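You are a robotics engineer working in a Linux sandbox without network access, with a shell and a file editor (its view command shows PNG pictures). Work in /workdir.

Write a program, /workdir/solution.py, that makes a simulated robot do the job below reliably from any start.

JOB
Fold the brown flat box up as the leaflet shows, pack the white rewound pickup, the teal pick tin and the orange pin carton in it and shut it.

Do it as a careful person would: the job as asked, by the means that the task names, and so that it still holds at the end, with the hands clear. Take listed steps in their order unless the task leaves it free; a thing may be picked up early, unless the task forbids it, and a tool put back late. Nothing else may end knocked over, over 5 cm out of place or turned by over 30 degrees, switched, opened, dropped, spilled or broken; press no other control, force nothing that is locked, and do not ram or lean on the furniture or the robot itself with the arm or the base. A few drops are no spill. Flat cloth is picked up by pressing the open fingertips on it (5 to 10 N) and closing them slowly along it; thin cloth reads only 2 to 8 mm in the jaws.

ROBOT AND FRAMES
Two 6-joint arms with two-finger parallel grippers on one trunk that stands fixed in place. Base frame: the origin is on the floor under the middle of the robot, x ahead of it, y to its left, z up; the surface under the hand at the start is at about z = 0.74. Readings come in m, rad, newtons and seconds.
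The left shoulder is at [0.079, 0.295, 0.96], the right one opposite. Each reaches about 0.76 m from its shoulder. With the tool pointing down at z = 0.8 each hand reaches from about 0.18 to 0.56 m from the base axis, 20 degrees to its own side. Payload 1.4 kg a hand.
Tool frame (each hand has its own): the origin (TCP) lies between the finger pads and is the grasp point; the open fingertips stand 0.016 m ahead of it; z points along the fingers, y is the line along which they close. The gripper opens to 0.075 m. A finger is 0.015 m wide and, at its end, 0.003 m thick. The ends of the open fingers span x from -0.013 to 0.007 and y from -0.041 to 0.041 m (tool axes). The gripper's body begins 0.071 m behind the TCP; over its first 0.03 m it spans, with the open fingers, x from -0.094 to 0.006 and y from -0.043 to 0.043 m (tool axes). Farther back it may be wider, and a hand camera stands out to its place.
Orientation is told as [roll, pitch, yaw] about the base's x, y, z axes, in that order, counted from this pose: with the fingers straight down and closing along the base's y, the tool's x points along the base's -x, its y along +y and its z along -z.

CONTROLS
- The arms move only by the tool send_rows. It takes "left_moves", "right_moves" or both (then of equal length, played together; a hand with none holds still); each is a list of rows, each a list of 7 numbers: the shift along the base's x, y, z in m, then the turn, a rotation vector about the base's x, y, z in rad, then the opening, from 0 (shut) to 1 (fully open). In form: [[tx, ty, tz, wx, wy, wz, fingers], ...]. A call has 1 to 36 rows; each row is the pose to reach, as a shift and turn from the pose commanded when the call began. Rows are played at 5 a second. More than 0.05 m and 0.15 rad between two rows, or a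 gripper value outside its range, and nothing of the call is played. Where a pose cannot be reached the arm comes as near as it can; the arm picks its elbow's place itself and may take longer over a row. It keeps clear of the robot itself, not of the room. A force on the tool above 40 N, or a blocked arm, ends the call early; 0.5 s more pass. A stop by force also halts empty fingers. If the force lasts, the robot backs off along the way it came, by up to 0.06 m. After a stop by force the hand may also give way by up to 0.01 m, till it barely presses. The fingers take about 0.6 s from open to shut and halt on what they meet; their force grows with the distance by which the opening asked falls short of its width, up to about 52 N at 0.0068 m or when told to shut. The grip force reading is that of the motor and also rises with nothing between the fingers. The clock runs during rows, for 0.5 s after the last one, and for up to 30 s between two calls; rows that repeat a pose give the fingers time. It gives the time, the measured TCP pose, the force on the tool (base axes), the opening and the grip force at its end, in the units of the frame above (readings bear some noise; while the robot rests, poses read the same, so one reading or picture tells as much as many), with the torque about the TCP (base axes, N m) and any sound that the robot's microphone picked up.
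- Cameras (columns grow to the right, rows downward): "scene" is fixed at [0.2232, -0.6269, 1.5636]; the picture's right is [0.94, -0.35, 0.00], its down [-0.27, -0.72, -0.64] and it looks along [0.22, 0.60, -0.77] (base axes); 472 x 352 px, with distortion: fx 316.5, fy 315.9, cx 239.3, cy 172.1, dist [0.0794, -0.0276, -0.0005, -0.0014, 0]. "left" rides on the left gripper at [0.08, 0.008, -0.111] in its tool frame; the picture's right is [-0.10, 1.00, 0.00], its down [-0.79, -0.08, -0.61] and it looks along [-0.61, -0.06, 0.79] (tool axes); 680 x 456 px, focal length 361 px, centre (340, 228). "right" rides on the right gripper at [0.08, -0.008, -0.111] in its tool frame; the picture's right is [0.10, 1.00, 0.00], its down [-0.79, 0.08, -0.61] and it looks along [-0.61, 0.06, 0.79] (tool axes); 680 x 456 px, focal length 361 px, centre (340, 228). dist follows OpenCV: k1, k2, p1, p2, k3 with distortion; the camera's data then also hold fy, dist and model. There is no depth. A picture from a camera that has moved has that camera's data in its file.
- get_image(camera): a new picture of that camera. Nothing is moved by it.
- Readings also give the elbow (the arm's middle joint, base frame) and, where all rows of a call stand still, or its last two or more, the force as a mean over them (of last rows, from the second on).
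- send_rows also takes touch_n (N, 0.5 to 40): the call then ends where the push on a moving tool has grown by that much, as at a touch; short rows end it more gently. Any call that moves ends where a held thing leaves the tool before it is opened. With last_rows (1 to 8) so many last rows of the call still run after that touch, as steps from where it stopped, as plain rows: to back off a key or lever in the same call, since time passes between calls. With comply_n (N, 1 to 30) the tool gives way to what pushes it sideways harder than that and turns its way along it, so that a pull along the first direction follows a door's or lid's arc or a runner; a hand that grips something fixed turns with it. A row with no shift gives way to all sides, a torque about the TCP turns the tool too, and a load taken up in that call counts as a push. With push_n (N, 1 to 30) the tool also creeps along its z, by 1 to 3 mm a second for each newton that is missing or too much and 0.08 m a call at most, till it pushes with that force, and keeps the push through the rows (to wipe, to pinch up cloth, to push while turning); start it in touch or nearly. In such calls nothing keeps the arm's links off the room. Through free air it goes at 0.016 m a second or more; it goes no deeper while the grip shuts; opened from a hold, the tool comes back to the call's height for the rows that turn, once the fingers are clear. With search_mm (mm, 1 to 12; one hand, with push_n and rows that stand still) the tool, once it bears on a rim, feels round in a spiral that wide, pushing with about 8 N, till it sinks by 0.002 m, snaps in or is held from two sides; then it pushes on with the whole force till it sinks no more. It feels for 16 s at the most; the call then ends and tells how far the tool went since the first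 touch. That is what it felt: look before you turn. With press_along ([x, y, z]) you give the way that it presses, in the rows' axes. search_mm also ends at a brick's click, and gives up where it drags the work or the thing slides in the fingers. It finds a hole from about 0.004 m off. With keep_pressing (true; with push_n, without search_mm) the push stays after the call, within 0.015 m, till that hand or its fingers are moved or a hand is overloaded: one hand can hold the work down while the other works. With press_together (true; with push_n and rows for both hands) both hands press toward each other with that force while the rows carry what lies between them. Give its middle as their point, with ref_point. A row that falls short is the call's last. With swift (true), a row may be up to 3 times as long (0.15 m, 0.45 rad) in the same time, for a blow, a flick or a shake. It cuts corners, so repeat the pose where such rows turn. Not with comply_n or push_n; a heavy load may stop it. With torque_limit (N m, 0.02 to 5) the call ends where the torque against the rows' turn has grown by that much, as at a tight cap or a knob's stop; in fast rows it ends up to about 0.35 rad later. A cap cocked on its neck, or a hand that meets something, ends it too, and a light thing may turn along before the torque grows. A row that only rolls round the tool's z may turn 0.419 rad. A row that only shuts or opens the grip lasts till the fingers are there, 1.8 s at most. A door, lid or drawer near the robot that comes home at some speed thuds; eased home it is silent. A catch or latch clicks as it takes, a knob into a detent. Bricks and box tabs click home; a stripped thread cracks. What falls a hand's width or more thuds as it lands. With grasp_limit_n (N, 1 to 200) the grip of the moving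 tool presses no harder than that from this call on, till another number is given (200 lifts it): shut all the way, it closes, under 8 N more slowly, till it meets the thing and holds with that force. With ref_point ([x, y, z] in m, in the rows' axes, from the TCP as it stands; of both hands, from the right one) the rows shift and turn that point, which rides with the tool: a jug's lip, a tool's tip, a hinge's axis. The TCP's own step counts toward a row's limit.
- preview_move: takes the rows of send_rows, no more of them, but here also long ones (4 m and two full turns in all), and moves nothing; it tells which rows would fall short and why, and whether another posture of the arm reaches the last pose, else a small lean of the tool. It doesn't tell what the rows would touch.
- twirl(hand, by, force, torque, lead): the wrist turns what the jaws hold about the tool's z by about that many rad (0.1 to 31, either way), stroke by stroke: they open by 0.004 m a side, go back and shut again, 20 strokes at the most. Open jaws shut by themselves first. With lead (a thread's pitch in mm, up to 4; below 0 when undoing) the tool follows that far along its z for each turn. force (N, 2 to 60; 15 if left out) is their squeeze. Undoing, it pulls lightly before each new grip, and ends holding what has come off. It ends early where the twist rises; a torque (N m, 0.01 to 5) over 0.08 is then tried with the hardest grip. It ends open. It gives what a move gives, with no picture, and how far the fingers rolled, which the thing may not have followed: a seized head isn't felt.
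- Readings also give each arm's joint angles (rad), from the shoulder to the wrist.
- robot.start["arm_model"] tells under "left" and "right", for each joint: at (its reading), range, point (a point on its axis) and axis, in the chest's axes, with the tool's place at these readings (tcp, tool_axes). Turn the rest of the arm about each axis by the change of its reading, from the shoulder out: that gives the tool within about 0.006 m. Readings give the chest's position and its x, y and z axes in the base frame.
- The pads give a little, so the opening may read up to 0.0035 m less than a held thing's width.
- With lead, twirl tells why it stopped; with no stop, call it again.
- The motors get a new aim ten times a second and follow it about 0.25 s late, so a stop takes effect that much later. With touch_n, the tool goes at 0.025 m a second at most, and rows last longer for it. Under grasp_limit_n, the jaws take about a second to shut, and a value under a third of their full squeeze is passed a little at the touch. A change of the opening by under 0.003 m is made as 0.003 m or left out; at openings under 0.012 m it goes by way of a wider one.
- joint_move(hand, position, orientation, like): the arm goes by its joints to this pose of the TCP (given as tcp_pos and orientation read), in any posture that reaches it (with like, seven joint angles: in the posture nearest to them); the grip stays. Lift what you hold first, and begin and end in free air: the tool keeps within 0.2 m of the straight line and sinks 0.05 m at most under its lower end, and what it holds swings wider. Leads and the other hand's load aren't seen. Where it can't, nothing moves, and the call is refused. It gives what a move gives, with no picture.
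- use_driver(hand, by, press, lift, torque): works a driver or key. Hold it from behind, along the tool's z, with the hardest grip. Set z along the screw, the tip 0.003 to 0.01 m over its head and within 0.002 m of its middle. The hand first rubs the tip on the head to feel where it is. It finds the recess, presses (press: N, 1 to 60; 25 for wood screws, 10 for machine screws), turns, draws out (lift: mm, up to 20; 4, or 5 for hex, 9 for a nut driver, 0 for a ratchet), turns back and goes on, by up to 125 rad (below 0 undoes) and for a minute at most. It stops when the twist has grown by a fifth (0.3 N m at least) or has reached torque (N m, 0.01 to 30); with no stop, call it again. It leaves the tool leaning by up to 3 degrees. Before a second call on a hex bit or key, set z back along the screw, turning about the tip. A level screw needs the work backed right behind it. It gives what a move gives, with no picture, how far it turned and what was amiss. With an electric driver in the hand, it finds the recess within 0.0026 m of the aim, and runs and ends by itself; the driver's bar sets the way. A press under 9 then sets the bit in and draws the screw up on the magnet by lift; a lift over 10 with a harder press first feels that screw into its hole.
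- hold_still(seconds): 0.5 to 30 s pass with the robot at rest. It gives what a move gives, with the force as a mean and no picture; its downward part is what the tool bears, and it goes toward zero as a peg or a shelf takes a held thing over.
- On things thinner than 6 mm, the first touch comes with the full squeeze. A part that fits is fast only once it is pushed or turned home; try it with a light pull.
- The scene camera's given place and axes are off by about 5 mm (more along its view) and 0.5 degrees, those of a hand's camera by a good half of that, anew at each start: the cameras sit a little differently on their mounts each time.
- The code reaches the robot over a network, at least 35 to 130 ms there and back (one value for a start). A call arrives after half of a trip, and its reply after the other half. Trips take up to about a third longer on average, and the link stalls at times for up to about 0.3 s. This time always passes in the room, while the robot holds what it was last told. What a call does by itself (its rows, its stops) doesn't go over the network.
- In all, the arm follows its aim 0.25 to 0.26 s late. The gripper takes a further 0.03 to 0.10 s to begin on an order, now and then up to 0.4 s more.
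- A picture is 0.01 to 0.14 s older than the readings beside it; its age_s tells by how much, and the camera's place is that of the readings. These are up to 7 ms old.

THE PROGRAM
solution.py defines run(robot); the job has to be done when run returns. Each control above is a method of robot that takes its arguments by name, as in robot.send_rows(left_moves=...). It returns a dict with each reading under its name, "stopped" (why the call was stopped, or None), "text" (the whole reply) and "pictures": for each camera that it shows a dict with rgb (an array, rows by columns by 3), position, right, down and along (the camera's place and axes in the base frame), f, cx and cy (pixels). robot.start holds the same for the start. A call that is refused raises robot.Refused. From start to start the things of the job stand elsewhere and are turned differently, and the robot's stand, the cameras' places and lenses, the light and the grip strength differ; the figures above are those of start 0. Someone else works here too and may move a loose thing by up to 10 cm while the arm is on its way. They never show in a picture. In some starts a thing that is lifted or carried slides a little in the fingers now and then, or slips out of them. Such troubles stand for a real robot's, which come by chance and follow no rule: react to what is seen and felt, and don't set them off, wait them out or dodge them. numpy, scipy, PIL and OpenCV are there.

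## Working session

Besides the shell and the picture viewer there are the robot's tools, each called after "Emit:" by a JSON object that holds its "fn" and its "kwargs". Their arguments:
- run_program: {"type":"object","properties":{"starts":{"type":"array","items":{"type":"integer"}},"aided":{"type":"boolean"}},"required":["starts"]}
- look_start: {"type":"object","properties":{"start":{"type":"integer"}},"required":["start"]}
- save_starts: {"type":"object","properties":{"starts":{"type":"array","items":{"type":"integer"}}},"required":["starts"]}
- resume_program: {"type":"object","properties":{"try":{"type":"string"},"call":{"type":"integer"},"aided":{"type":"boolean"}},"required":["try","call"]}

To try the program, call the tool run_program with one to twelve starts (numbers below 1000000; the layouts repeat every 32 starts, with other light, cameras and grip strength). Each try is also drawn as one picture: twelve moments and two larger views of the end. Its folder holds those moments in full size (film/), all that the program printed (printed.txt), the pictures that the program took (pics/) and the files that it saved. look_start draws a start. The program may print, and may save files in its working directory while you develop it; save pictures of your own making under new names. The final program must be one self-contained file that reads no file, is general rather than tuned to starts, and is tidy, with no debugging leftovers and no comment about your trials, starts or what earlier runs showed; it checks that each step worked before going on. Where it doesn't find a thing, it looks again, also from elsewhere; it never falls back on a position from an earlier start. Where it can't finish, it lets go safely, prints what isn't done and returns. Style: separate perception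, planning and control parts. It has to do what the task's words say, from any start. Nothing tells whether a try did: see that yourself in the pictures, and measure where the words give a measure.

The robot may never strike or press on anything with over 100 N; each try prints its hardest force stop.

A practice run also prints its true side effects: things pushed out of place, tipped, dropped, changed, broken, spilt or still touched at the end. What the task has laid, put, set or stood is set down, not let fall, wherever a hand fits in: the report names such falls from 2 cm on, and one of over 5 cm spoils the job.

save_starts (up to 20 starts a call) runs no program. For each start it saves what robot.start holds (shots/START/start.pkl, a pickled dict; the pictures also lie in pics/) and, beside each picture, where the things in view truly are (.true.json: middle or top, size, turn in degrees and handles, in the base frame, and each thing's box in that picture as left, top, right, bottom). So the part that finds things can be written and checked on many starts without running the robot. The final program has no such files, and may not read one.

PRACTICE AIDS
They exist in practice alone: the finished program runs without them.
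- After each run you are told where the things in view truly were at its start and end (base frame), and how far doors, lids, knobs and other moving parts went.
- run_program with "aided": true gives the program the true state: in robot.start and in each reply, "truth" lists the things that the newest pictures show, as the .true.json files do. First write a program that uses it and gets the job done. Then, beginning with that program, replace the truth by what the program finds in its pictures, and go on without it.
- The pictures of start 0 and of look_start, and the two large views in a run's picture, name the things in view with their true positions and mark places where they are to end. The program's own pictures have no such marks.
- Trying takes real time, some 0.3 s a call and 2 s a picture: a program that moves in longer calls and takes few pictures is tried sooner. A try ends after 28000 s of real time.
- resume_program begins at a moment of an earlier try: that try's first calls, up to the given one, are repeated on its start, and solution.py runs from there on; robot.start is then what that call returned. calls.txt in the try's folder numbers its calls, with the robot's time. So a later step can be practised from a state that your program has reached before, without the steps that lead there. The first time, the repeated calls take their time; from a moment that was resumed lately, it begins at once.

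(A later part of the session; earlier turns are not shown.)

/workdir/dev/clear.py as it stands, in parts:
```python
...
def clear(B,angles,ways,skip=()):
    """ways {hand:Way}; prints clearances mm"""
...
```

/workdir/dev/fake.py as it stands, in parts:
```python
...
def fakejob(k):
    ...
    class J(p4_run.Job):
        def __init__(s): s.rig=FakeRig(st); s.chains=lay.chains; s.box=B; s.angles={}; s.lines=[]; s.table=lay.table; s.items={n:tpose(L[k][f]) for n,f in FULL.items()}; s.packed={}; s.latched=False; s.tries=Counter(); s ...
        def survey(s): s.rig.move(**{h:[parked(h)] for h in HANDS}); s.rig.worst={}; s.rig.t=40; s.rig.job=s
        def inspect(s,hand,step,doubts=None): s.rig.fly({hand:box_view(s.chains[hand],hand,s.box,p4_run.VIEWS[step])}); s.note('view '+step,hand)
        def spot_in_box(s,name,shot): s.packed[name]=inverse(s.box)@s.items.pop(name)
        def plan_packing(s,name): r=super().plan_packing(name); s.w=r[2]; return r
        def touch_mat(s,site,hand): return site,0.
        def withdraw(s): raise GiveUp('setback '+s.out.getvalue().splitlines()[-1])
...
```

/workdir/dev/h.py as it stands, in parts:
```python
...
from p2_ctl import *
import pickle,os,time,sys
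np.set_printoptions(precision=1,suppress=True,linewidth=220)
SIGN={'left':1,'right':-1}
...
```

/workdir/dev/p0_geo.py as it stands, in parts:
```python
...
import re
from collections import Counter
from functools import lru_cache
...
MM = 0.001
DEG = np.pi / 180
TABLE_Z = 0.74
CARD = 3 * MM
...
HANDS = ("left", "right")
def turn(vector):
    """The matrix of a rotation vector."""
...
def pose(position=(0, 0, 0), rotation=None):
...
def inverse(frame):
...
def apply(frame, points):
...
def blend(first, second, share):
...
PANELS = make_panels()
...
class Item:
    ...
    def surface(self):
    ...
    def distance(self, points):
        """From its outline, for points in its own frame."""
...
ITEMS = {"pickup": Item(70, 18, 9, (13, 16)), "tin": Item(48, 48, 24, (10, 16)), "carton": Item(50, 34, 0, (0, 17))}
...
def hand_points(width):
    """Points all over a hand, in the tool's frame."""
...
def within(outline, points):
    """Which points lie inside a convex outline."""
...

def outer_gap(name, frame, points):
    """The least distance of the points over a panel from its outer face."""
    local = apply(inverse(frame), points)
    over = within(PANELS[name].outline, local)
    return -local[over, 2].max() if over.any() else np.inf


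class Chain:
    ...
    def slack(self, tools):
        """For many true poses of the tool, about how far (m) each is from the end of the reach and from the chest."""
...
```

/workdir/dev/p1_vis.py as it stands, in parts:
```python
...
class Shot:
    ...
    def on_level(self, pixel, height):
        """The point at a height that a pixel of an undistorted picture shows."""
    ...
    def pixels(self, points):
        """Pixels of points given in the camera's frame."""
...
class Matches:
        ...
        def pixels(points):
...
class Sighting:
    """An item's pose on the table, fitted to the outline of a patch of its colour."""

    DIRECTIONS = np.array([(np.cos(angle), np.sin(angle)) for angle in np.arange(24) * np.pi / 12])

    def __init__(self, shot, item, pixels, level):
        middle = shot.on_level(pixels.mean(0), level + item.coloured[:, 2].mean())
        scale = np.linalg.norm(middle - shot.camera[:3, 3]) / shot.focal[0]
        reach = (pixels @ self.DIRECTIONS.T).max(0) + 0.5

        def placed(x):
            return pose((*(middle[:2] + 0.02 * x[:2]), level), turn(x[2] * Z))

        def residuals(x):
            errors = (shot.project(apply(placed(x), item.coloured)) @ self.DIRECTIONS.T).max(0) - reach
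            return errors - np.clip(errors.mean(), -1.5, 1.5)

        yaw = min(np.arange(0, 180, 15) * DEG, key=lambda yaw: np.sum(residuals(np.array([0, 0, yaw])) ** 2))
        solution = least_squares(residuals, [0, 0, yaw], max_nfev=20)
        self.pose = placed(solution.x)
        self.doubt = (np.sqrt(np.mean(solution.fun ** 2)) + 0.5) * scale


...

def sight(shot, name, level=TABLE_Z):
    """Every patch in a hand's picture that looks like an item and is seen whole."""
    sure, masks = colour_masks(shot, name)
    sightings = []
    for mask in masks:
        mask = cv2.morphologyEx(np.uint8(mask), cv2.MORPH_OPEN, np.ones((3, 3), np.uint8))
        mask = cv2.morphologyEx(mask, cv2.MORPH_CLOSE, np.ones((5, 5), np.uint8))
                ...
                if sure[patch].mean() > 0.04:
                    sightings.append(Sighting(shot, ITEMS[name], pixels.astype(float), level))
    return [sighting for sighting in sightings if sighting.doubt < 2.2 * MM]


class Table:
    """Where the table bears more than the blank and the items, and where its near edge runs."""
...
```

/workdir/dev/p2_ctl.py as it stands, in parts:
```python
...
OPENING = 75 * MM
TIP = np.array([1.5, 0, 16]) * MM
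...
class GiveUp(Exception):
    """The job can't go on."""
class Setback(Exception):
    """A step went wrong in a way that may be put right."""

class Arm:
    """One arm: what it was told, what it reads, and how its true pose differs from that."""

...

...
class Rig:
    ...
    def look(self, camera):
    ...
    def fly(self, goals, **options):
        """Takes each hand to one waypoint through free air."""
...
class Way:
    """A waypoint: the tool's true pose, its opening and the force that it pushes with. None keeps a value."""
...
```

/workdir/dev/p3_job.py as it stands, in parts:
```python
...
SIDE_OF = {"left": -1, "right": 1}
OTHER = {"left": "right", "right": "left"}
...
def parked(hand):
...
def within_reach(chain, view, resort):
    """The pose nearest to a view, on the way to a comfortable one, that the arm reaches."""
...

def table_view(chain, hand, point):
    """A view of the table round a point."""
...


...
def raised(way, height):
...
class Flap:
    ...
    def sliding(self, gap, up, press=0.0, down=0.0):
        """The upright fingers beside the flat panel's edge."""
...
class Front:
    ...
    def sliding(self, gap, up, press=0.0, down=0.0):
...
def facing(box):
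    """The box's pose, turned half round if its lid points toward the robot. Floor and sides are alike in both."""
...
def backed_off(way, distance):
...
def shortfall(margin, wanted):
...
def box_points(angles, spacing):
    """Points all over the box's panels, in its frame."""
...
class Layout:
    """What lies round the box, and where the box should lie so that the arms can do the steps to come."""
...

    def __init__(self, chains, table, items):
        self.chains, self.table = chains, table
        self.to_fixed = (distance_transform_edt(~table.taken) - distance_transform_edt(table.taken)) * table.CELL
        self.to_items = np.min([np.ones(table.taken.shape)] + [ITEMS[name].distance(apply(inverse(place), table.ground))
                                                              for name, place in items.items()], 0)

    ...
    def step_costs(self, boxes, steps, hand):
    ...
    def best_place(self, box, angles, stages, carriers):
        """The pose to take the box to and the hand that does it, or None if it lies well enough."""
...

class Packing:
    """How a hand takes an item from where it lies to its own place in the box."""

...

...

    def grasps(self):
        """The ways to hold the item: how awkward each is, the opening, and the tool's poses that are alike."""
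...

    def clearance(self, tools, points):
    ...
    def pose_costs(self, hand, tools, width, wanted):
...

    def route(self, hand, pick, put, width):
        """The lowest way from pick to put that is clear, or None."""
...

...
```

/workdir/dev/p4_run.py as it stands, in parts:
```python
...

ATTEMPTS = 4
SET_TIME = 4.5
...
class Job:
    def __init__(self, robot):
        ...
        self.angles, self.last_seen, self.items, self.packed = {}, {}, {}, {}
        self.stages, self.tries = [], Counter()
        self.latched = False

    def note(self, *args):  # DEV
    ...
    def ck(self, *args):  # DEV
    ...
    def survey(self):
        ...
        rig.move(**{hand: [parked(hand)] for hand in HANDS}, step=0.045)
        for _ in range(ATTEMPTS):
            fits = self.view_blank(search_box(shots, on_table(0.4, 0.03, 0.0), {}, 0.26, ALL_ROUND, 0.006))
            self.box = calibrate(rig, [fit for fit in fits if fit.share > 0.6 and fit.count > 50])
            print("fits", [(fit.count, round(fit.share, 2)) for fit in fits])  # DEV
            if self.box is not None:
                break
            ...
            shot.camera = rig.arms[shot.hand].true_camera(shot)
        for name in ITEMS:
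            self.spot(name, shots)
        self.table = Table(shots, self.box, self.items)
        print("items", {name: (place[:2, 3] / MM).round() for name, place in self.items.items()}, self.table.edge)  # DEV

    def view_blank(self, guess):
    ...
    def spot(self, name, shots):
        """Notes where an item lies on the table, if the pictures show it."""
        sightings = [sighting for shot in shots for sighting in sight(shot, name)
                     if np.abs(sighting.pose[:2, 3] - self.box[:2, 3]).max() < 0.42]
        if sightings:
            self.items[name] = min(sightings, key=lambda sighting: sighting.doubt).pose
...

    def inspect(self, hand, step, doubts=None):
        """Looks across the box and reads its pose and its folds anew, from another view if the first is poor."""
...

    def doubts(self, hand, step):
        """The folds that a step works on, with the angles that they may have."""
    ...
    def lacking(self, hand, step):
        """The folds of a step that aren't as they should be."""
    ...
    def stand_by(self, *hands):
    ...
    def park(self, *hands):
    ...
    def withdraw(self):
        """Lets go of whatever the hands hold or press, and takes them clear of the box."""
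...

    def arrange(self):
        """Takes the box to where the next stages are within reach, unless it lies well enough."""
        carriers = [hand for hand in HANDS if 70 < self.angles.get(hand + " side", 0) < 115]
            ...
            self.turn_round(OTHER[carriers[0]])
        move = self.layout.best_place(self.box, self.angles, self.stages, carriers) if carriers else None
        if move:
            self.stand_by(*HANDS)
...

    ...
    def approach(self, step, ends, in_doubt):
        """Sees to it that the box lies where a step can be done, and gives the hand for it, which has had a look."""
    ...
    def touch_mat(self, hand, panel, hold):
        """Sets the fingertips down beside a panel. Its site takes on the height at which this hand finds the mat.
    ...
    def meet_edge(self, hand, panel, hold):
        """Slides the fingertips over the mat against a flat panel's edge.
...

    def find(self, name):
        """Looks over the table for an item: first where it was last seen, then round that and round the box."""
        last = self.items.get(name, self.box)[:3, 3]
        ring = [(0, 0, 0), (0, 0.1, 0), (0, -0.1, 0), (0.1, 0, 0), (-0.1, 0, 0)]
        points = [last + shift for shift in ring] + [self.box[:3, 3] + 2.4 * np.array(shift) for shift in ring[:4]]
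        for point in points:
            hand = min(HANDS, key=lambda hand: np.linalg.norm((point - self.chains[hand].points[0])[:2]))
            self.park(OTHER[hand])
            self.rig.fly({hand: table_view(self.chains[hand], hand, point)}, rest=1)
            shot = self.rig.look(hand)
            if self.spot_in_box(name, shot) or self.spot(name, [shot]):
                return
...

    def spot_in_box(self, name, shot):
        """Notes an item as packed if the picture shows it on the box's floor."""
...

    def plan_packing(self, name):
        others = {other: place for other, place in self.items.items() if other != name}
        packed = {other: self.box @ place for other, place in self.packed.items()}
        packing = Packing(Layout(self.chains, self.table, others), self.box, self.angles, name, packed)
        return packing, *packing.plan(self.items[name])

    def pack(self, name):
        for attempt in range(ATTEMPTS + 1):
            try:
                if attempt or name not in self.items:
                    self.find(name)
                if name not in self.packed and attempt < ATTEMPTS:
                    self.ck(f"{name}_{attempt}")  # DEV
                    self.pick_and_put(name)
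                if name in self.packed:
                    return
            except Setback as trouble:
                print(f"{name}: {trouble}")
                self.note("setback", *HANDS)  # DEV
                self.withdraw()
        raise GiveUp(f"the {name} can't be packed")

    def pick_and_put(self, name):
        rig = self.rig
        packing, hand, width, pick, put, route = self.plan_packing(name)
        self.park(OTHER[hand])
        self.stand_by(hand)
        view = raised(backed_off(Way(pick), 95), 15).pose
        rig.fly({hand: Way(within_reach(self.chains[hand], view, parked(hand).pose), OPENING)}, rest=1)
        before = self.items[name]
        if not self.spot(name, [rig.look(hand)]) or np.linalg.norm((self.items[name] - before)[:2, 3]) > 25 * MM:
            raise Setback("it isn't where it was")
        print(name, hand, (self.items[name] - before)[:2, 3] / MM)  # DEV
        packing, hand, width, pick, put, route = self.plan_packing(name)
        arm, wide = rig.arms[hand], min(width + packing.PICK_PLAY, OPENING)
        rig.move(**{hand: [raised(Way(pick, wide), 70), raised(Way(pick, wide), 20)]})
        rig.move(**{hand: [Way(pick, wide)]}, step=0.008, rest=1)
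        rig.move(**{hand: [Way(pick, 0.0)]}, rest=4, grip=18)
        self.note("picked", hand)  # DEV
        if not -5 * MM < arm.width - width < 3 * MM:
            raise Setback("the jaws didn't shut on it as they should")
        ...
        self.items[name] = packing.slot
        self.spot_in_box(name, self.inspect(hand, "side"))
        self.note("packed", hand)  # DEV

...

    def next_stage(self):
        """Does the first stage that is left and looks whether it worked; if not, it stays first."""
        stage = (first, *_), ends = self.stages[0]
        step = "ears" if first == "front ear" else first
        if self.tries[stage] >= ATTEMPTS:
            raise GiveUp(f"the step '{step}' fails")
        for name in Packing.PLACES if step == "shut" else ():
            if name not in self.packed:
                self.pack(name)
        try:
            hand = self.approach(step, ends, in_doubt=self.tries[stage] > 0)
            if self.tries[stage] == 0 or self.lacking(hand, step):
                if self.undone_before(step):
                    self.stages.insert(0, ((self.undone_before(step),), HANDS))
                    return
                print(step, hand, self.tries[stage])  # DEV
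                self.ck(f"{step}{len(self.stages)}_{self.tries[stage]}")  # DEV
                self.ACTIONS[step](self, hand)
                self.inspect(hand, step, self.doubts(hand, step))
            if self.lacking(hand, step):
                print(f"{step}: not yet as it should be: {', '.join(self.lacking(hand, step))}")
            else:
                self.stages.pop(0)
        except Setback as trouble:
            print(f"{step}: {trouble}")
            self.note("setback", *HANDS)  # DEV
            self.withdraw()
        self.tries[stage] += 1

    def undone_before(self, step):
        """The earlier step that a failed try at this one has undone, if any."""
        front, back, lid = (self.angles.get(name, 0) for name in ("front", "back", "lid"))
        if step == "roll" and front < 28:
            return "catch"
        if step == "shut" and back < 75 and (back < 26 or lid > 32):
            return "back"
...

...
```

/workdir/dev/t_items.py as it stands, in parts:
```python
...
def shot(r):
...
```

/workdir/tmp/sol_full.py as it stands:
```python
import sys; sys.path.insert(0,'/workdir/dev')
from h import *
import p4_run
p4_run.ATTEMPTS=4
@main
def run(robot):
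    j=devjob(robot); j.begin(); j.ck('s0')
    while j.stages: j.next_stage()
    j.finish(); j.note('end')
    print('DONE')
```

```bash
cd /workdir; python3 - <<'E'
s=open('dev/p1_vis.py').read()
s=s.replace('''    def __init__(self, shot, item, pixels, level):
        middle = shot.on_level(pixels.mean(0), level + item.coloured[:, 2].mean())
''','''    def __init__(self, shot, item, pixels, box):
        middle = shot.on_level(pixels.mean(0), TABLE_Z + item.coloured[:, 2].mean())
        level = TABLE_Z + CARD * over_floor(box, middle)
''')
s=s.replace('''"""An item's pose on the table, fitted''','''"""An item's pose on the table or on the box's floor, fitted''')
s=s.replace("def sight(shot, name, level=TABLE_Z):","def sight(shot, name, box):")
s=s.replace("pixels.astype(float), level))","pixels.astype(float), box))")
open('dev/p1_vis.py','w').write(s)

s=open('dev/p0_geo.py').read()
s=s.replace('''def outer_gap(''','''def over_floor(box, point):
    return bool(within(PANELS["floor"].outline, apply(inverse(box), [point]))[0])


def outer_gap(''')
open('dev/p0_geo.py','w').write(s)

s=open('dev/p3_job.py').read()
s=s.replace('''    def __init__(self, chains, table, items):
        self.chains, self.table = chains, table
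''','''    def __init__(self, chains, table, items, berth=0.0):
        self.chains, self.table = chains, table
''')
s=s.replace('''ITEMS[name].distance(apply(inverse(place), table.ground))
''','''ITEMS[name].distance(apply(inverse(place), table.ground)) - berth
''')
a=s.index("class Packing:"); b=s.index("    def grasps(self):")
s=s[:a]+'''def out_of_the_way(name, place):
    """Whether an item, at a place in the box's frame, leaves room for the lid's wings and flap."""
    x, y, _ = apply(place, ITEMS[name].coloured).T / MM
    return np.abs(x).max() < 84 and -38 < y.min() and y.max() < 54


class Packing:
    """How a hand takes an item from where it lies to a place in the box."""

    PLACES = {"carton": (-12, 5), "tin": (46, 4), "pickup": (-56, 6)}
    TIP_HEIGHT = 4 * MM
    PUT_PLAY = 8 * MM

    def __init__(self, layout, box, angles, name, place, packed):
        self.layout, self.box, self.name, self.item, self.place = layout, box, name, ITEMS[name], place
        walls = box_points(angles, 3)
        others = [apply(box @ place, ITEMS[other].surface()) for other, place in packed.items()]
        self.obstacles = cKDTree(np.concatenate([apply(box, walls[walls[:, 2] > 2 * CARD])] + others))
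        self.inside = over_floor(box, place[:3, 3])
        self.pick_play = 14 * MM if self.inside else 26 * MM
        self.slot = self.free_slot()

    def free_slot(self):
        """The item's own place, or as near to it as the other items allow."""
        x, y = self.PLACES[self.name]
        shifts = np.arange(-120, 121, 4)
        slots = np.array([pose(np.array([x + shift, y, 3]) * MM, turn(90 * DEG * Z)) for shift in shifts])
        gaps = self.obstacles.query([apply(self.box @ slot, self.item.surface()) for slot in slots])[0].min(1)
        fits = [out_of_the_way(self.name, slot) for slot in slots]
        return self.box @ slots[np.where(fits, shortfall(gaps, 14 * MM) + np.abs(shifts) / 20, np.inf).argmin()]

'''+s[b:]
a=s.index("    def route(self, hand, pick, put, width):")
s=s[:a]+'''    def routes(self, hand, pick, put):
        """Ways from pick to put, the lowest first."""
        if self.inside:
            yield from ([pose(height * MM * Z) @ tool for tool in (pick, put)] for height in (12, 28))
            return
        beside = apply(self.box, np.array([SIDE_OF[hand] * 175, -10, 0]) * MM)
        for (low, high), turned in product(((28, 58), (60, 60), (125, 125)), (0.5, 0.0, 1.0)):
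            via = blend(pick, put, turned)
            via[:3, 3] += beside + (self.TIP_HEIGHT + high * MM) * Z - apply(via, TIP)
            yield [pose(low * MM * Z) @ pick, via, pose((high * MM - CARD) * Z) @ put]

    def is_clear(self, hand, route, put, width):
        points = np.r_[hand_points(width), apply(inverse(put) @ self.slot, self.item.surface())]
        tools = np.array([blend(a, b, share) for a, b in zip(route, route[1:]) for share in np.linspace(0, 1, 10)])
        return self.layout.chains[hand].slack(tools).min() > 0 and self.clearance(tools, points).min() > 6 * MM

    def plan(self):
        """The hand, the item's width in it, the tool's poses at both ends and the route between them; or None."""
        options = []
        for hand, (bother, width, tools) in product(HANDS, self.grasps()):
            picks, puts = self.place @ tools, self.slot @ tools
            pick_costs = self.pose_costs(hand, picks, min(width + self.pick_play, OPENING), 8 * MM)
            if np.isfinite(pick_costs).any():
                put_costs = self.pose_costs(hand, puts, width + self.PUT_PLAY, 7 * MM)
                options += [(bother + pick_costs[i] + put_costs[k], hand, width, picks[i], puts[k])
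                            for i in pick_costs.argsort()[:2] for k in put_costs.argsort()[:2]]
        for cost, hand, width, pick, put in sorted(options, key=lambda option: option[0])[:25]:
            for route in self.routes(hand, pick, put) if cost < 40 else ():
                if self.is_clear(hand, route, put, width):
                    self.cost = cost  # DEV
                    return hand, width, pick, put, route
        return None
'''
s=s.replace('''def table_view(chain, hand, point):''','''def search_points(last):
    """Where to look for an item, beginning round the place where it was last seen."""
    ring = last + np.array([(0, 0, 0), (-0.09, 0, 0), (0, 0.1, 0), (0, -0.1, 0)])
    grid = [np.array([x, y, TABLE_Z]) for x, y in product((0.25, 0.42), (-0.3, -0.12, 0.12, 0.3))]
    return [*ring, *sorted(grid, key=lambda point: np.linalg.norm(point - last))]


def table_view(chain, hand, point):''')
open('dev/p3_job.py','w').write(s)

s=open('dev/p4_run.py').read()
s=s.replace("ATTEMPTS = 4","ATTEMPTS = 7")
s=s.replace("self.stages, self.tries = [], Counter()","self.stages, self.tried = [], defaultdict(list)")
s=s.replace('''        for name in ITEMS:
            self.spot(name, shots)
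        self.table = Table(shots, self.box, self.items)
''','''        for name in ITEMS:
            if not self.spot(name, shots):
                self.find(name)
        self.table = Table(shots, self.box, self.items)
''')
s=s.replace('''        """Notes where an item lies on the table, if the pictures show it."""
        sightings = [sighting for shot in shots for sighting in sight(shot, name)
                     if np.abs(sighting.pose[:2, 3] - self.box[:2, 3]).max() < 0.42]
''','''        """Notes where an item lies, if the pictures show it within the arms' reach."""
        sightings = [sighting for shot in shots for sighting in sight(shot, name, self.box)
                     if sighting.pose[0, 3] < 0.78 and abs(sighting.pose[1, 3]) < 0.44]
''')
a=s.index("    def find(self, name):"); b=s.index("        arm, wide = rig.arms[hand]")
s=s[:a]+'''    def plan_packing(self, name):
        others = {other: place for other, place in self.items.items() if other != name}
        packing = Packing(Layout(self.chains, self.table, others), self.box, self.angles, name, self.items[name], self.packed)
        plan = packing.plan()
        if plan is None:
            raise Blocked("no hand can take it from where it lies")
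        return packing, *plan

    def pack(self, name):
        """Sets an item down in the box. One that has fallen in is taken up again for that, if a hand fits."""
        for attempt in range(ATTEMPTS):
            try:
                if attempt:
                    self.find(name)
                self.ck(f"{name}_{attempt}")  # DEV
                self.pick_and_put(name)
            except Blocked as trouble:
                print(f"{name}: {trouble}")
                if not over_floor(self.box, self.items[name][:3, 3]):
                    self.arrange(self.stages, berth=(attempt + 1) * 25 * MM)
            except Setback as trouble:
                print(f"{name}: {trouble}")
                self.note("setback", *HANDS)  # DEV
                self.withdraw()
                continue
            print("  in box", name, (inverse(self.box) @ self.items[name])[:2, 3] / MM)  # DEV
            if out_of_the_way(name, inverse(self.box) @ self.items[name]):
                self.packed[name] = inverse(self.box) @ self.items.pop(name)
                return
        raise GiveUp(f"the {name} can't be packed")

    def pick_and_put(self, name):
        rig = self.rig
        packing, hand, width, pick, put, route = self.plan_packing(name)
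        self.park(OTHER[hand])
        self.stand_by(hand)
        view = raised(backed_off(Way(pick), 95), 15).pose
        rig.fly({hand: Way(within_reach(self.chains[hand], view, parked(hand).pose), OPENING)}, rest=1)
        before = self.items[name]
        if not self.spot(name, [rig.look(hand)]) or np.linalg.norm((self.items[name] - before)[:2, 3]) > 25 * MM:
            raise Setback("it isn't where it was")
        print(name, hand, (self.items[name] - before)[:2, 3] / MM)  # DEV
        packing, hand, width, pick, put, route = self.plan_packing(name)
'''+s[b:]
s=s.replace("min(width + packing.PICK_PLAY, OPENING)","min(width + packing.pick_play, OPENING)")
s=s.replace('''        self.spot_in_box(name, self.inspect(hand, "side"))
''','''        if not self.spot(name, [self.inspect(hand, "side")]):
            self.find(name)
''')
s=s.replace('''    def inspect(self, hand, step, doubts=None):''','''    def find(self, name):
        """Looks over the table for an item."""
        for point in search_points(self.items.get(name, self.box)[:3, 3]) + [self.box[:3, 3]]:
            hand = min(HANDS, key=lambda hand: np.linalg.norm((point - self.chains[hand].points[0])[:2]))
            self.park(OTHER[hand])
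            self.rig.fly({hand: table_view(self.chains[hand], hand, point)}, rest=1)
            if self.spot(name, [self.rig.look(hand)]):
                return
        raise GiveUp(f"the {name} isn't to be found")

    def inspect(self, hand, step, doubts=None):''')
s=s.replace('''    def arrange(self):
        """Takes the box to where the next stages are within reach, unless it lies well enough."""''','''    def arrange(self, stages, berth=0.0):
        """Takes the box to where some stages are within reach, with a berth round the items, unless it lies well enough."""''')
s=s.replace('''        move = self.layout.best_place(self.box, self.angles, self.stages, carriers) if carriers else None
''','''        layout = Layout(self.chains, self.table, self.items, berth)
        move = layout.best_place(self.box, self.angles, stages, carriers) if carriers else None
''')
s=s.replace('''        for _ in range(ATTEMPTS):
            self.arrange()
            layout, before = self.layout, self.box
            hand = min(map(self.own, ends), key=lambda hand: layout.step_costs(facing(before)[None], self.stages[0][0], hand)[0])
''','''        steps = self.stages[0][0]
        for _ in range(ATTEMPTS):
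            self.arrange([(steps, ends), *self.stages[1:]])
            layout, before = self.layout, self.box
            hand = min(map(self.own, ends), key=lambda hand: layout.step_costs(facing(before)[None], steps, hand)[0])
''')
a=s.index("    def next_stage(self):"); b=s.index("    def undone_before(")
s=s[:a]+'''    def next_stage(self):
        """Does the first stage that is left and looks whether it worked; if not, it stays first.

        Where either hand may do it, the other one takes over after three tries.
        """
        stage = (first, *_), ends = self.stages[0]
        step, tried, hand = "ears" if first == "front ear" else first, self.tried[stage], None
        if len(tried) >= ATTEMPTS:
            raise GiveUp(f"the step '{step}' fails")
        if len(tried) >= 3:
            ends = (min(ends, key=tried.count),)
        for name in Packing.PLACES if step == "shut" else ():
            if name not in self.packed:
                self.pack(name)
        try:
            hand = self.approach(step, ends, in_doubt=bool(tried))
            if not tried or self.lacking(hand, step):
                if self.undone_before(step):
                    self.stages.insert(0, ((self.undone_before(step),), HANDS))
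                    return
                print(step, hand, len(tried))  # DEV
                self.ck(f"{step}{len(self.stages)}_{len(tried)}")  # DEV
                self.ACTIONS[step](self, hand)
                self.inspect(hand, step, self.doubts(hand, step))
            if self.lacking(hand, step):
                print(f"{step}: not yet as it should be: {', '.join(self.lacking(hand, step))}")
            else:
                self.stages.pop(0)
        except Setback as trouble:
            print(f"{step}: {trouble}")
            self.note("setback", *HANDS)  # DEV
            self.withdraw()
        tried.append(hand)

'''+s[b:]
open('dev/p4_run.py','w').write(s)
s=open('dev/p0_geo.py').read()
s=s.replace("from collections import Counter","from collections import defaultdict")
open('dev/p0_geo.py','w').write(s)
s=open('dev/p2_ctl.py').read()
s=s.replace('''class Arm:
''','''class Blocked(Exception):
    """No way to take an item is clear."""


class Arm:
''')
open('dev/p2_ctl.py','w').write(s)
s=open('dev/h.py').read()
s=s.replace("import pickle,os,time,sys","import pickle,os,time,sys\nfrom collections import Counter")
open('dev/h.py','w').write(s)
s=open('dev/fake.py').read()
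s=s.replace("s.tries=Counter()","s.tried=defaultdict(list)").replace("        def spot_in_box(s,name,shot): s.packed[name]=inverse(s.box)@s.items.pop(name)\n","").replace("def touch_mat(s,site,hand): return site,0.","def meet_edge(s,h,p,hold): s.touch_mat(h,p,hold); s.rig.move(**{h:[p.sliding(0,0,p.PRESS,9),p.sliding(0,0,p.PRESS,3)]})")
open('dev/fake.py','w').write(s)
E
sed -i 's/p4_run.ATTEMPTS=4//' tmp/sol_full.py; cd dev; (OMP_NUM_THREADS=1 python3 fake.py 20 8 29 > ../tmp/a.txt 2>&1 & OMP_NUM_THREADS=1 python3 fake.py 24 30 31 > ../tmp/b.txt 2>&1; wait); cat ../tmp/a.txt ../tmp/b.txt
```

```text
20 614 >r(347,97,-84) touch/l{rbody: 8} front first/l{rsl: 5} back/l{rbody: 7} back/r{lbody: 7} >l(360,97,-50) rolled/r{lbody: 7, hands: 3} r130/r{hands: 1} touch/l{rbody: 1} peak/l{rbody: 1} view wing/l{rbody: 1} >l(347,103,-90) peak/l{lbody: 0} flap/l{lbody: 1} upright/l{lbody: 4}
8 673 >l(300,138,-93) touch/r{lbody: 8} >l(300,38,-100) front second/l{lsl: -1} back/l{lsl: 6, rbody: 4} view ears/l{rbody: 4} >l(293,71,-67) back/r{lbody: 3} view ears/r{lbody: 4} >l(320,71,-50) touch/r{lbody: 5} view catch/r{lbody: 5} rolled/r{lbody: 3} r130/r{lbody: 5} >l(300,71,-87) >l(307,71,-74) wing held/r{rsl: 4} up/r{rsl: 5} peak/r{rbody: 0} flap/r{rbody: 1} upright/l{lbody: 4}
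29 575 >l(414,41,-83) touch/r{lbody: 8} back/l{rbody: 7} back/r{lbody: 7} rolled/l{rbody: 7, hands: 3} r130/l{hands: 1} caught 41 41/r{rbody: 6} peak/l{lbody: 0} flap/l{lbody: 1} upright/l{lbody: 4}
24 583 >l(347,82,-87) touch/r{lbody: 8} back/l{rbody: 7} back/r{lbody: 7} touch/r{rbody: 8} hooked/r{rbody: 6} up/r{rbody: 6} rolled/r{lbody: 7, hands: 3} r130/r{hands: 1} peak/l{lbody: 0} flap/l{lbody: 1} upright/l{lbody: 4}
30 577 >l(380,-5,-83) touch/r{lbody: 8} back/l{rbody: 7} back/r{lbody: 7} touch/r{rbody: 8} hooked/r{rbody: 6} up/r{rbody: 6} rolled/l{rbody: 7, hands: 3} r130/l{hands: 1} peak/l{lbody: 0} flap/l{lbody: 1} upright/l{lbody: 4}
31 574 >r(394,-62,-94) touch/l{rbody: 8} back/l{rbody: 7} back/r{lbody: 7} touch/l{lbody: 8} hooked/l{lbody: 6} up/l{lbody: 6} rolled/l{rbody: 7, hands: 3} r130/l{hands: 1} caught 41 41/l{lbody: 6} peak/r{rbody: 0} flap/r{rbody: 1} upright/l{lbody: 4}
```

```bash
cd /workdir; python3 - <<'E'
s=open('dev/p4_run.py').read()
old='''        for name in Packing.PLACES if step == "shut" else ():
            if name not in self.packed:
                self.pack(name)
        try:
'''
new='''        try:
            for name in Packing.PLACES if step == "shut" else ():
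                if name not in self.packed:
                    self.pack(name)
'''
assert old in s
open('dev/p4_run.py','w').write(s.replace(old,new))
E
cp tmp/sol_full.py solution.py; cat solution.py
```

```text
import sys; sys.path.insert(0,'/workdir/dev')
from h import *
import p4_run

@main
def run(robot):
    j=devjob(robot); j.begin(); j.ck('s0')
    while j.stages: j.next_stage()
    j.finish(); j.note('end')
    print('DONE')
```

Emit:
{"fn": "run_program", "kwargs": {"starts": [47,52,56,49,44,48,40,51,53,54,57,58], "aided": true}}

```text
start 47: the program ran to its end; ended at 1372 s after 475 calls; force stops 1, the hardest at 44 N; side effects: none; picture: runs/084_start47/film.png
truly, at the start (base frame, m): brown flat box middle [0.444, 0.07, 0.741], turned -101.0 degrees; white rewound pickup middle [0.395, 0.305, 0.749], turned -68.0 degrees; brown flat box inside top [0.446, 0.07, 0.743], turned -101.0 degrees; teal pick tin middle [0.558, -0.139, 0.748], turned -168.0 degrees; orange pin carton middle [0.393, -0.137, 0.748], turned 55.0 degrees; brown flat box inner wall middle [0.319, 0.093, 0.741], turned to -0.0 degrees (shut 90.0, open 0.0); brown flat box wall top middle [0.343, 0.089, 0.741], turned to -0.0 degrees (shut 90.0, open 0.0); black amplifier knob middle [0.35, -0.42, 0.749], turned -130.0 degrees; black amplifier knob middle [0.35, -0.48, 0.749], turned -105.0 degrees; brown flat box front wall middle [0.367, 0.084, 0.741], turned to -0.0 degrees (shut 90.0, open 0.0); rectifier valve middle [0.408, -0.331, 0.794], turned -55.0 degrees; brown flat box left front ear middle [0.387, 0.201, 0.741], turned to -0.0 degrees (shut 90.0, open 0.0); brown flat box right front ear middle [0.344, -0.031, 0.741], turned to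 -0.0 degrees (shut 90.0, open 0.0); small valve middle [0.408, -0.279, 0.778], turned -90.0 degrees; brown flat box left side middle [0.466, 0.186, 0.741], turned to 0.0 degrees (shut 90.0, open 0.0); power valve middle [0.47, -0.331, 0.788], turned -70.0 degrees
truly, at the end (base frame, m): brown flat box middle [0.347, 0.055, 0.741], turned -85.0 degrees; white rewound pickup middle [0.359, 0.117, 0.752], turned 5.0 degrees; brown flat box inside top [0.349, 0.055, 0.743], turned -85.0 degrees; teal pick tin middle [0.379, 0.004, 0.751], turned -79.0 degrees; orange pin carton middle [0.356, 0.063, 0.751], turned 5.0 degrees; brown flat box left lid wing middle [0.464, 0.156, 0.805], turned to 94.1 degrees (shut 90.0, open 0.0); brown flat box right side middle [0.355, -0.042, 0.763], turned to 89.0 degrees (shut 90.0, open 0.0); brown flat box lid flap middle [0.515, 0.069, 0.846], turned to 52.5 degrees (shut 90.0, open 0.0); brown flat box right front ear middle [0.3, -0.019, 0.763], turned to 89.5 degrees (shut 90.0, open 0.0); brown flat box left back ear middle [0.397, 0.132, 0.763], turned to 83.4 degrees (shut 90.0, open 0.0); small valve middle [0.408, -0.279, 0.778], turned -90.0 degrees; brown flat box right back ear middle [0.411, -0.013, 0.763], turned to 79.0 degrees (shut 90.0, open 0.0); brown flat box lid middle [0.481, 0.066, 0.793], turned to 24.5 degrees (shut 90.0, open 0.0); brown flat box right lid wing middle [0.479, -0.025, 0.805], turned to 97.3 degrees (shut 90.0, open 0.0); brown flat box left side middle [0.34, 0.152, 0.763], turned to 89.0 degrees (shut 90.0, open 0.0); small valve middle [0.47, -0.279, 0.778], turned -90.0 degrees
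truly, parts that move: brown flat box inner wall turns from 90 (shut) to 0 (open) degrees: -0 at the start, -0.1 to 109 on the way, 92.1 at the end; brown flat box wall top turns from 90 (shut) to 0 (open) degrees: -0 at the start, -0.9 to 98.5 on the way, 86.9 at the end; brown flat box front wall turns from 90 (shut) to 0 (open) degrees: -0 at the start, -1.7 to 90.7 on the way, 89.3 at the end; brown flat box left front ear turns from 90 (shut) to 0 (open) degrees: -0 at the start, -76.2 to 147.2 on the way, 89.5 at the end; brown flat box right front ear turns from 90 (shut) to 0 (open) degrees: -0 at the start, -77 to 151 on the way, 89.5 at the end; brown flat box left side turns from 90 (shut) to 0 (open) degrees: 0 at the start, 0 to 160 on the way, 89 at the end; brown flat box right side turns from 90 (shut) to 0 (open) degrees: 0 at the start, 0 to 160.2 on the way, 89 at the end; brown flat box back wall turns from 90 (shut) to 0 (open) degrees: -0 at the start, -0.4 to 85.2 on the way, 20.2 at the end
GIVEUP the step 'back' fails

start 52: the program ran to its end; ended at 677 s after 233 calls; force stops 4, the hardest at 48 N; side effects: none; picture: runs/084_start52/film.png
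truly, at the start (base frame, m): brown flat box middle [0.273, 0.091, 0.741], turned -68.0 degrees; white rewound pickup middle [0.426, 0.359, 0.749], turned -171.0 degrees; brown flat box inside top [0.275, 0.092, 0.743], turned -68.0 degrees; teal pick tin middle [0.465, -0.054, 0.748], turned -21.0 degrees; orange pin carton middle [0.431, -0.145, 0.748], turned -61.0 degrees; rectifier valve middle [0.308, -0.281, 0.794], turned -55.0 degrees; black amplifier knob middle [0.25, -0.43, 0.749], turned -105.0 degrees; black amplifier knob middle [0.25, -0.37, 0.749], turned -130.0 degrees; valve amplifier middle [0.4, -0.49, 0.796], turned -90.0 degrees; power valve middle [0.37, -0.281, 0.788], turned -70.0 degrees; brown flat box left back ear middle [0.301, 0.229, 0.741], turned to 0.0 degrees (shut 90.0, open 0.0); power valve middle [0.432, -0.281, 0.788], turned -120.0 degrees; small valve middle [0.308, -0.229, 0.778], turned -90.0 degrees; brown flat box left lid wing middle [0.375, 0.248, 0.741], turned to 0.0 degrees (shut 90.0, open 0.0); small valve middle [0.37, -0.229, 0.778], turned -90.0 degrees; brown flat box left side middle [0.229, 0.201, 0.741], turned to 0.0 degrees (shut 90.0, open 0.0)
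truly, at the end (base frame, m): brown flat box middle [0.356, 0.108, 0.741], turned -84.0 degrees; white rewound pickup middle [0.426, 0.359, 0.749], turned -171.0 degrees; brown flat box inside top [0.358, 0.109, 0.743], turned -84.0 degrees; teal pick tin middle [0.465, -0.054, 0.748], turned -21.0 degrees; orange pin carton middle [0.431, -0.145, 0.748], turned -61.0 degrees; brown flat box left side middle [0.346, 0.204, 0.763], turned to 92.1 degrees (shut 90.0, open 0.0); brown flat box left back ear middle [0.404, 0.186, 0.762], turned to 83.3 degrees (shut 90.0, open 0.0); brown flat box right side middle [0.367, 0.009, 0.763], turned to 80.6 degrees (shut 90.0, open 0.0); brown flat box right front ear middle [0.293, -0.013, 0.76], turned to -31.3 degrees (shut 90.0, open 0.0); brown flat box left front ear middle [0.28, 0.174, 0.762], turned to 55.1 degrees (shut 90.0, open 0.0); brown flat box right back ear middle [0.442, 0.005, 0.761], turned to -31.5 degrees (shut 90.0, open 0.0); small valve middle [0.37, -0.229, 0.778], turned -90.0 degrees; small valve middle [0.308, -0.229, 0.778], turned -90.0 degrees; small valve middle [0.432, -0.229, 0.778], turned -90.0 degrees; brown flat box back wall middle [0.434, 0.117, 0.742], turned to 0.1 degrees (shut 90.0, open 0.0); brown flat box front wall middle [0.278, 0.1, 0.742], turned to 0.0 degrees (shut 90.0, open 0.0)
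truly, parts that move: brown flat box left back ear turns from 90 (shut) to 0 (open) degrees: 0 at the start, -74 to 145.1 on the way, 83.3 at the end; brown flat box left lid wing turns from 90 (shut) to 0 (open) degrees: 0 at the start, 0 to 1.4 on the way, 1.4 at the end; brown flat box left side turns from 90 (shut) to 0 (open) degrees: 0 at the start, 0 to 159.3 on the way, 92.1 at the end; brown flat box back wall turns from 90 (shut) to 0 (open) degrees: -0 at the start, -1 to 0.6 on the way, 0.1 at the end; brown flat box front wall turns from 90 (shut) to 0 (open) degrees: -0 at the start, -2.3 to 0.5 on the way, 0 at the end; brown flat box lid turns from 90 (shut) to 0 (open) degrees: -0 at the start, -0 to 0.8 on the way, 0 at the end; brown flat box wall top turns from 90 (shut) to 0 (open) degrees: -0 at the start, -0 to 0.9 on the way, 0.6 at the end; brown flat box right side turns from 90 (shut) to 0 (open) degrees: 0 at the start, 0 to 159.8 on the way, 80.6 at the end
GIVEUP the step 'ears' fails

start 56: the program ran to its end; ended at 1016 s after 317 calls; force stops 1, the hardest at 42 N; side effects: none; picture: runs/084_start56/film.png
truly, at the start (base frame, m): brown flat box middle [0.325, 0.115, 0.741], turned -85.0 degrees; white rewound pickup middle [0.356, 0.31, 0.749], turned 152.0 degrees; brown flat box inside top [0.327, 0.115, 0.743], turned -85.0 degrees; teal pick tin middle [0.475, -0.125, 0.748], turned -4.0 degrees; orange pin carton middle [0.278, -0.109, 0.748], turned -11.0 degrees; brown flat box right front ear middle [0.257, -0.01, 0.741], turned to -0.0 degrees (shut 90.0, open 0.0); brown flat box right side middle [0.337, -0.003, 0.741], turned to 0.0 degrees (shut 90.0, open 0.0); brown flat box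 left side middle [0.314, 0.232, 0.741], turned to 0.0 degrees (shut 90.0, open 0.0); brown flat box left back ear middle [0.391, 0.24, 0.741], turned to 0.0 degrees (shut 90.0, open 0.0); brown flat box front wall middle [0.248, 0.107, 0.741], turned to -0.0 degrees (shut 90.0, open 0.0); brown flat box wall top middle [0.223, 0.105, 0.741], turned to -0.0 degrees (shut 90.0, open 0.0); brown flat box right back ear middle [0.414, 0.005, 0.741], turned to 0.0 degrees (shut 90.0, open 0.0); brown flat box inner wall middle [0.198, 0.103, 0.741], turned to -0.0 degrees (shut 90.0, open 0.0); small valve middle [0.308, -0.229, 0.778], turned -90.0 degrees; brown flat box left lid wing middle [0.468, 0.236, 0.741], turned to 0.0 degrees (shut 90.0, open 0.0); brown flat box left front ear middle [0.234, 0.225, 0.741], turned to -0.0 degrees (shut 90.0, open 0.0)
truly, at the end (base frame, m): brown flat box middle [0.366, 0.045, 0.741], turned -84.0 degrees; white rewound pickup middle [0.356, 0.31, 0.749], turned 152.0 degrees; brown flat box inside top [0.367, 0.045, 0.743], turned -84.0 degrees; teal pick tin middle [0.475, -0.125, 0.748], turned -4.0 degrees; orange pin carton middle [0.278, -0.109, 0.748], turned -11.0 degrees; brown flat box right side middle [0.376, -0.05, 0.763], turned to 92.0 degrees (shut 90.0, open 0.0); brown flat box right front ear middle [0.305, -0.036, 0.762], turned to 55.1 degrees (shut 90.0, open 0.0); brown flat box right back ear middle [0.428, -0.02, 0.762], turned to 85.9 degrees (shut 90.0, open 0.0); brown flat box left side middle [0.355, 0.146, 0.762], turned to 75.2 degrees (shut 90.0, open 0.0); brown flat box front wall middle [0.288, 0.036, 0.742], turned to 0.1 degrees (shut 90.0, open 0.0); brown flat box left front ear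 middle [0.302, 0.114, 0.769], turned to 83.4 degrees (shut 90.0, open 0.0); brown flat box left back ear middle [0.411, 0.129, 0.768], turned to 87.2 degrees (shut 90.0, open 0.0); brown flat box wall top middle [0.263, 0.034, 0.742], turned to 0.2 degrees (shut 90.0, open 0.0); brown flat box back wall middle [0.444, 0.053, 0.742], turned to 0.1 degrees (shut 90.0, open 0.0); brown flat box inner wall middle [0.239, 0.031, 0.742], turned to 0.1 degrees (shut 90.0, open 0.0); brown flat box left lid wing middle [0.507, 0.168, 0.742], turned to 0.7 degrees (shut 90.0, open 0.0)
truly, parts that move: brown flat box right front ear turns from 90 (shut) to 0 (open) degrees: -0 at the start, -74 to 94.4 on the way, 55.1 at the end; brown flat box right side turns from 90 (shut) to 0 (open) degrees: 0 at the start, 0 to 159.3 on the way, 92 at the end; brown flat box left side turns from 90 (shut) to 0 (open) degrees: 0 at the start, 0 to 159.3 on the way, 75.2 at the end; brown flat box left back ear turns from 90 (shut) to 0 (open) degrees: 0 at the start, -73.8 to 151.1 on the way, 87.2 at the end; brown flat box front wall turns from 90 (shut) to 0 (open) degrees: -0 at the start, -1.8 to 0.4 on the way, 0.1 at the end; brown flat box wall top turns from 90 (shut) to 0 (open) degrees: -0 at the start, -0 to 0.3 on the way, 0.2 at the end; brown flat box right back ear turns from 90 (shut) to 0 (open) degrees: 0 at the start, -73.9 to 149.9 on the way, 85.9 at the end; brown flat box inner wall turns from 90 (shut) to 0 (open) degrees: -0 at the start, -0 to 0.1 on the way, 0.1 at the end
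GIVEUP the step 'ears' fails

start 49: the program ran to its end; ended at 890 s after 337 calls; force stops 0; side effects: none; picture: runs/084_start49/film.png
truly, at the start (base frame, m): brown flat box middle [0.389, -0.007, 0.741], turned -70.0 degrees; white rewound pickup middle [0.29, 0.227, 0.749], turned -151.0 degrees; brown flat box inside top [0.391, -0.007, 0.743], turned -70.0 degrees; teal pick tin middle [0.484, -0.243, 0.748], turned -171.0 degrees; orange pin carton middle [0.412, -0.194, 0.748], turned 113.0 degrees; brown flat box right front ear middle [0.353, -0.146, 0.741], turned to -0.0 degrees (shut 90.0, open 0.0); brown flat box left side middle [0.349, 0.104, 0.741], turned to 0.0 degrees (shut 90.0, open 0.0); brown flat box left front ear middle [0.274, 0.076, 0.741], turned to -0.0 degrees (shut 90.0, open 0.0); brown flat box right side middle [0.429, -0.119, 0.741], turned to 0.0 degrees (shut 90.0, open 0.0); small valve middle [0.358, -0.329, 0.778], turned -90.0 degrees; brown flat box left back ear middle [0.422, 0.13, 0.741], turned to 0.0 degrees (shut 90.0, open 0.0); small valve middle [0.42, -0.329, 0.778], turned -90.0 degrees; brown flat box front wall middle [0.315, -0.034, 0.741], turned to -0.0 degrees (shut 90.0, open 0.0); brown flat box wall top middle [0.292, -0.042, 0.741], turned to -0.0 degrees (shut 90.0, open 0.0); brown flat box inner wall middle [0.269, -0.051, 0.741], turned to -0.0 degrees (shut 90.0, open 0.0); brown flat box right back ear middle [0.502, -0.092, 0.741], turned to 0.0 degrees (shut 90.0, open 0.0)
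truly, at the end (base frame, m): rectifier valve middle [0.358, -0.381, 0.794], turned -55.0 degrees; small valve middle [0.358, -0.329, 0.778], turned -90.0 degrees; small valve middle [0.42, -0.329, 0.778], turned -90.0 degrees; white power lead middle [0.266, 0.4, 0.742]; power valve middle [0.42, -0.381, 0.788], turned -70.0 degrees; white power plug middle [0.377, 0.376, 0.745], turned 90.0 degrees; valve block middle [0.42, -0.355, 0.749], turned -90.0 degrees; white power plug middle [0.377, 0.424, 0.745], turned 90.0 degrees; small valve middle [0.482, -0.329, 0.778], turned -90.0 degrees; power valve middle [0.482, -0.381, 0.788], turned -120.0 degrees; black amplifier knob middle [0.3, -0.47, 0.749], turned -130.0 degrees; yellow patch plug middle [0.367, 0.486, 0.747], turned 90.0 degrees; yellow patch lead middle [0.256, 0.51, 0.743]; brown flat box right side middle [0.391, -0.116, 0.763], turned to 89.6 degrees (shut 90.0, open 0.0); brown flat box right lid wing middle [0.396, -0.109, 0.767], turned to 98.8 degrees (shut 90.0, open 0.0); yellow patch plug middle [0.367, 0.534, 0.747], turned 90.0 degrees
truly, parts that move: brown flat box right front ear turns from 90 (shut) to 0 (open) degrees: -0 at the start, -74.6 to 146.5 on the way, 89.5 at the end; brown flat box left side turns from 90 (shut) to 0 (open) degrees: 0 at the start, 0 to 159.8 on the way, 89.9 at the end; brown flat box left front ear turns from 90 (shut) to 0 (open) degrees: -0 at the start, -75.5 to 148.5 on the way, 89.5 at the end; brown flat box right side turns from 90 (shut) to 0 (open) degrees: 0 at the start, 0 to 159.5 on the way, 89.6 at the end; brown flat box left back ear turns from 90 (shut) to 0 (open) degrees: 0 at the start, -75.4 to 146.7 on the way, 89.3 at the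 end; brown flat box front wall turns from 90 (shut) to 0 (open) degrees: -0 at the start, -1 to 90.6 on the way, 89.3 at the end; brown flat box wall top turns from 90 (shut) to 0 (open) degrees: -0 at the start, -0 to 98.4 on the way, 89.2 at the end; brown flat box inner wall turns from 90 (shut) to 0 (open) degrees: -0 at the start, -0 to 110.2 on the way, 89.8 at the end
DONE

start 44: the program ran to its end; ended at 800 s after 287 calls; force stops 0; side effects: none; picture: runs/084_start44/film.png
truly, at the start (base frame, m): brown flat box middle [0.321, 0.04, 0.741], turned -85.0 degrees; white rewound pickup middle [0.415, 0.278, 0.749], turned 55.0 degrees; brown flat box inside top [0.322, 0.041, 0.743], turned -85.0 degrees; teal pick tin middle [0.493, -0.201, 0.748], turned 87.0 degrees; orange pin carton middle [0.26, -0.183, 0.748], turned -116.0 degrees; small valve middle [0.358, -0.279, 0.778], turned -90.0 degrees; brown flat box left side middle [0.31, 0.158, 0.741], turned to 0.0 degrees (shut 90.0, open 0.0); small valve middle [0.42, -0.279, 0.778], turned -90.0 degrees; brown flat box left front ear middle [0.23, 0.15, 0.741], turned to -0.0 degrees (shut 90.0, open 0.0); brown flat box left back ear middle [0.387, 0.165, 0.741], turned to 0.0 degrees (shut 90.0, open 0.0); rectifier valve middle [0.358, -0.331, 0.794], turned -55.0 degrees; brown flat box right side middle [0.332, -0.077, 0.741], turned to 0.0 degrees (shut 90.0, open 0.0); brown flat box right back ear middle [0.409, -0.07, 0.741], turned to 0.0 degrees (shut 90.0, open 0.0); brown flat box front wall middle [0.243, 0.033, 0.741], turned to -0.0 degrees (shut 90.0, open 0.0); brown flat box back wall middle [0.399, 0.048, 0.741], turned to -0.0 degrees (shut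 90.0, open 0.0); power valve middle [0.42, -0.331, 0.788], turned -70.0 degrees
truly, at the end (base frame, m): brown flat box inside top [0.371, 0.036, 0.743], turned -85.0 degrees; rectifier valve middle [0.358, -0.331, 0.794], turned -55.0 degrees; small valve middle [0.358, -0.279, 0.778], turned -90.0 degrees; power valve middle [0.42, -0.331, 0.788], turned -70.0 degrees; small valve middle [0.42, -0.279, 0.778], turned -90.0 degrees; black amplifier knob middle [0.3, -0.42, 0.749], turned -130.0 degrees; valve block middle [0.42, -0.305, 0.749], turned -90.0 degrees; white power plug middle [0.377, 0.426, 0.745], turned 90.0 degrees; power valve middle [0.482, -0.331, 0.788], turned -120.0 degrees; black amplifier knob middle [0.3, -0.48, 0.749], turned -105.0 degrees; small valve middle [0.482, -0.279, 0.778], turned -90.0 degrees; brown flat box left side middle [0.362, 0.132, 0.763], turned to 89.8 degrees (shut 90.0, open 0.0); brown flat box left lid wing middle [0.368, 0.125, 0.766], turned to 98.0 degrees (shut 90.0, open 0.0); brown flat box wall top middle [0.316, 0.031, 0.785], turned to 83.6 degrees (shut 90.0, open 0.0); brown flat box right side middle [0.377, -0.061, 0.763], turned to 89.8 degrees (shut 90.0, open 0.0); valve amplifier middle [0.45, -0.54, 0.796], turned -90.0 degrees
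truly, parts that move: brown flat box left side turns from 90 (shut) to 0 (open) degrees: 0 at the start, 0 to 159.1 on the way, 89.8 at the end; brown flat box left front ear turns from 90 (shut) to 0 (open) degrees: -0 at the start, -73.4 to 148.1 on the way, 89.5 at the end; brown flat box left back ear turns from 90 (shut) to 0 (open) degrees: 0 at the start, -73.4 to 146.2 on the way, 89.4 at the end; brown flat box right side turns from 90 (shut) to 0 (open) degrees: 0 at the start, 0 to 160 on the way, 89.8 at the end; brown flat box right back ear turns from 90 (shut) to 0 (open) degrees: 0 at the start, -76.1 to 145.5 on the way, 89.4 at the end; brown flat box front wall turns from 90 (shut) to 0 (open) degrees: -0 at the start, -0.6 to 90.6 on the way, 89.3 at the end; brown flat box back wall turns from 90 (shut) to 0 (open) degrees: -0 at the start, -0.4 to 90.6 on the way, 87.3 at the end; brown flat box wall top turns from 90 (shut) to 0 (open) degrees: -0 at the start, -0 to 98.2 on the way, 83.6 at the end
DONE

start 48: the program ran to its end; ended at 821 s after 313 calls; force stops 0; side effects: none; picture: runs/084_start48/film.png
truly, at the start (base frame, m): brown flat box middle [0.428, -0.038, 0.741], turned -102.0 degrees; white rewound pickup middle [0.575, 0.123, 0.749], turned -35.0 degrees; brown flat box inside top [0.43, -0.039, 0.743], turned -102.0 degrees; teal pick tin middle [0.328, -0.282, 0.748], turned -161.0 degrees; orange pin carton middle [0.493, -0.268, 0.748], turned -171.0 degrees; brown flat box left front ear middle [0.373, 0.093, 0.741], turned to -0.0 degrees (shut 90.0, open 0.0); brown flat box inner wall middle [0.303, -0.013, 0.741], turned to -0.0 degrees (shut 90.0, open 0.0); brown flat box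 wall top middle [0.327, -0.018, 0.741], turned to -0.0 degrees (shut 90.0, open 0.0); brown flat box front wall middle [0.351, -0.023, 0.741], turned to -0.0 degrees (shut 90.0, open 0.0); brown flat box left side middle [0.452, 0.077, 0.741], turned to 0.0 degrees (shut 90.0, open 0.0); brown flat box right front ear middle [0.326, -0.138, 0.741], turned to -0.0 degrees (shut 90.0, open 0.0); brown flat box right side middle [0.404, -0.154, 0.741], turned to 0.0 degrees (shut 90.0, open 0.0); brown flat box left back ear middle [0.528, 0.062, 0.741], turned to 0.0 degrees (shut 90.0, open 0.0); white power plug middle [0.427, 0.276, 0.745], turned 90.0 degrees; white power lead middle [0.316, 0.3, 0.742]; brown flat box back wall middle [0.505, -0.054, 0.741], turned to -0.0 degrees (shut 90.0, open 0.0)
truly, at the end (base frame, m): brown flat box middle [0.421, -0.038, 0.741], turned -102.0 degrees; white rewound pickup middle [0.439, 0.02, 0.752], turned -12.0 degrees; brown flat box inside top [0.422, -0.038, 0.743], turned -102.0 degrees; teal pick tin middle [0.419, -0.082, 0.751], turned -167.0 degrees; orange pin carton middle [0.43, -0.026, 0.751], turned 169.0 degrees; yellow patch lead middle [0.306, 0.41, 0.743]; small valve middle [0.408, -0.429, 0.778], turned -90.0 degrees; yellow patch plug middle [0.417, 0.386, 0.747], turned 90.0 degrees; white power plug middle [0.427, 0.324, 0.745], turned 90.0 degrees; white power plug middle [0.427, 0.276, 0.745], turned 90.0 degrees; rectifier valve middle [0.408, -0.481, 0.794], turned -55.0 degrees; yellow patch plug middle [0.417, 0.434, 0.747], turned 90.0 degrees; small valve middle [0.47, -0.429, 0.778], turned -90.0 degrees; brown flat box right side middle [0.401, -0.133, 0.763], turned to 89.7 degrees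 (shut 90.0, open 0.0); power valve middle [0.47, -0.481, 0.788], turned -70.0 degrees; brown flat box right lid wing middle [0.408, -0.127, 0.767], turned to 98.5 degrees (shut 90.0, open 0.0)
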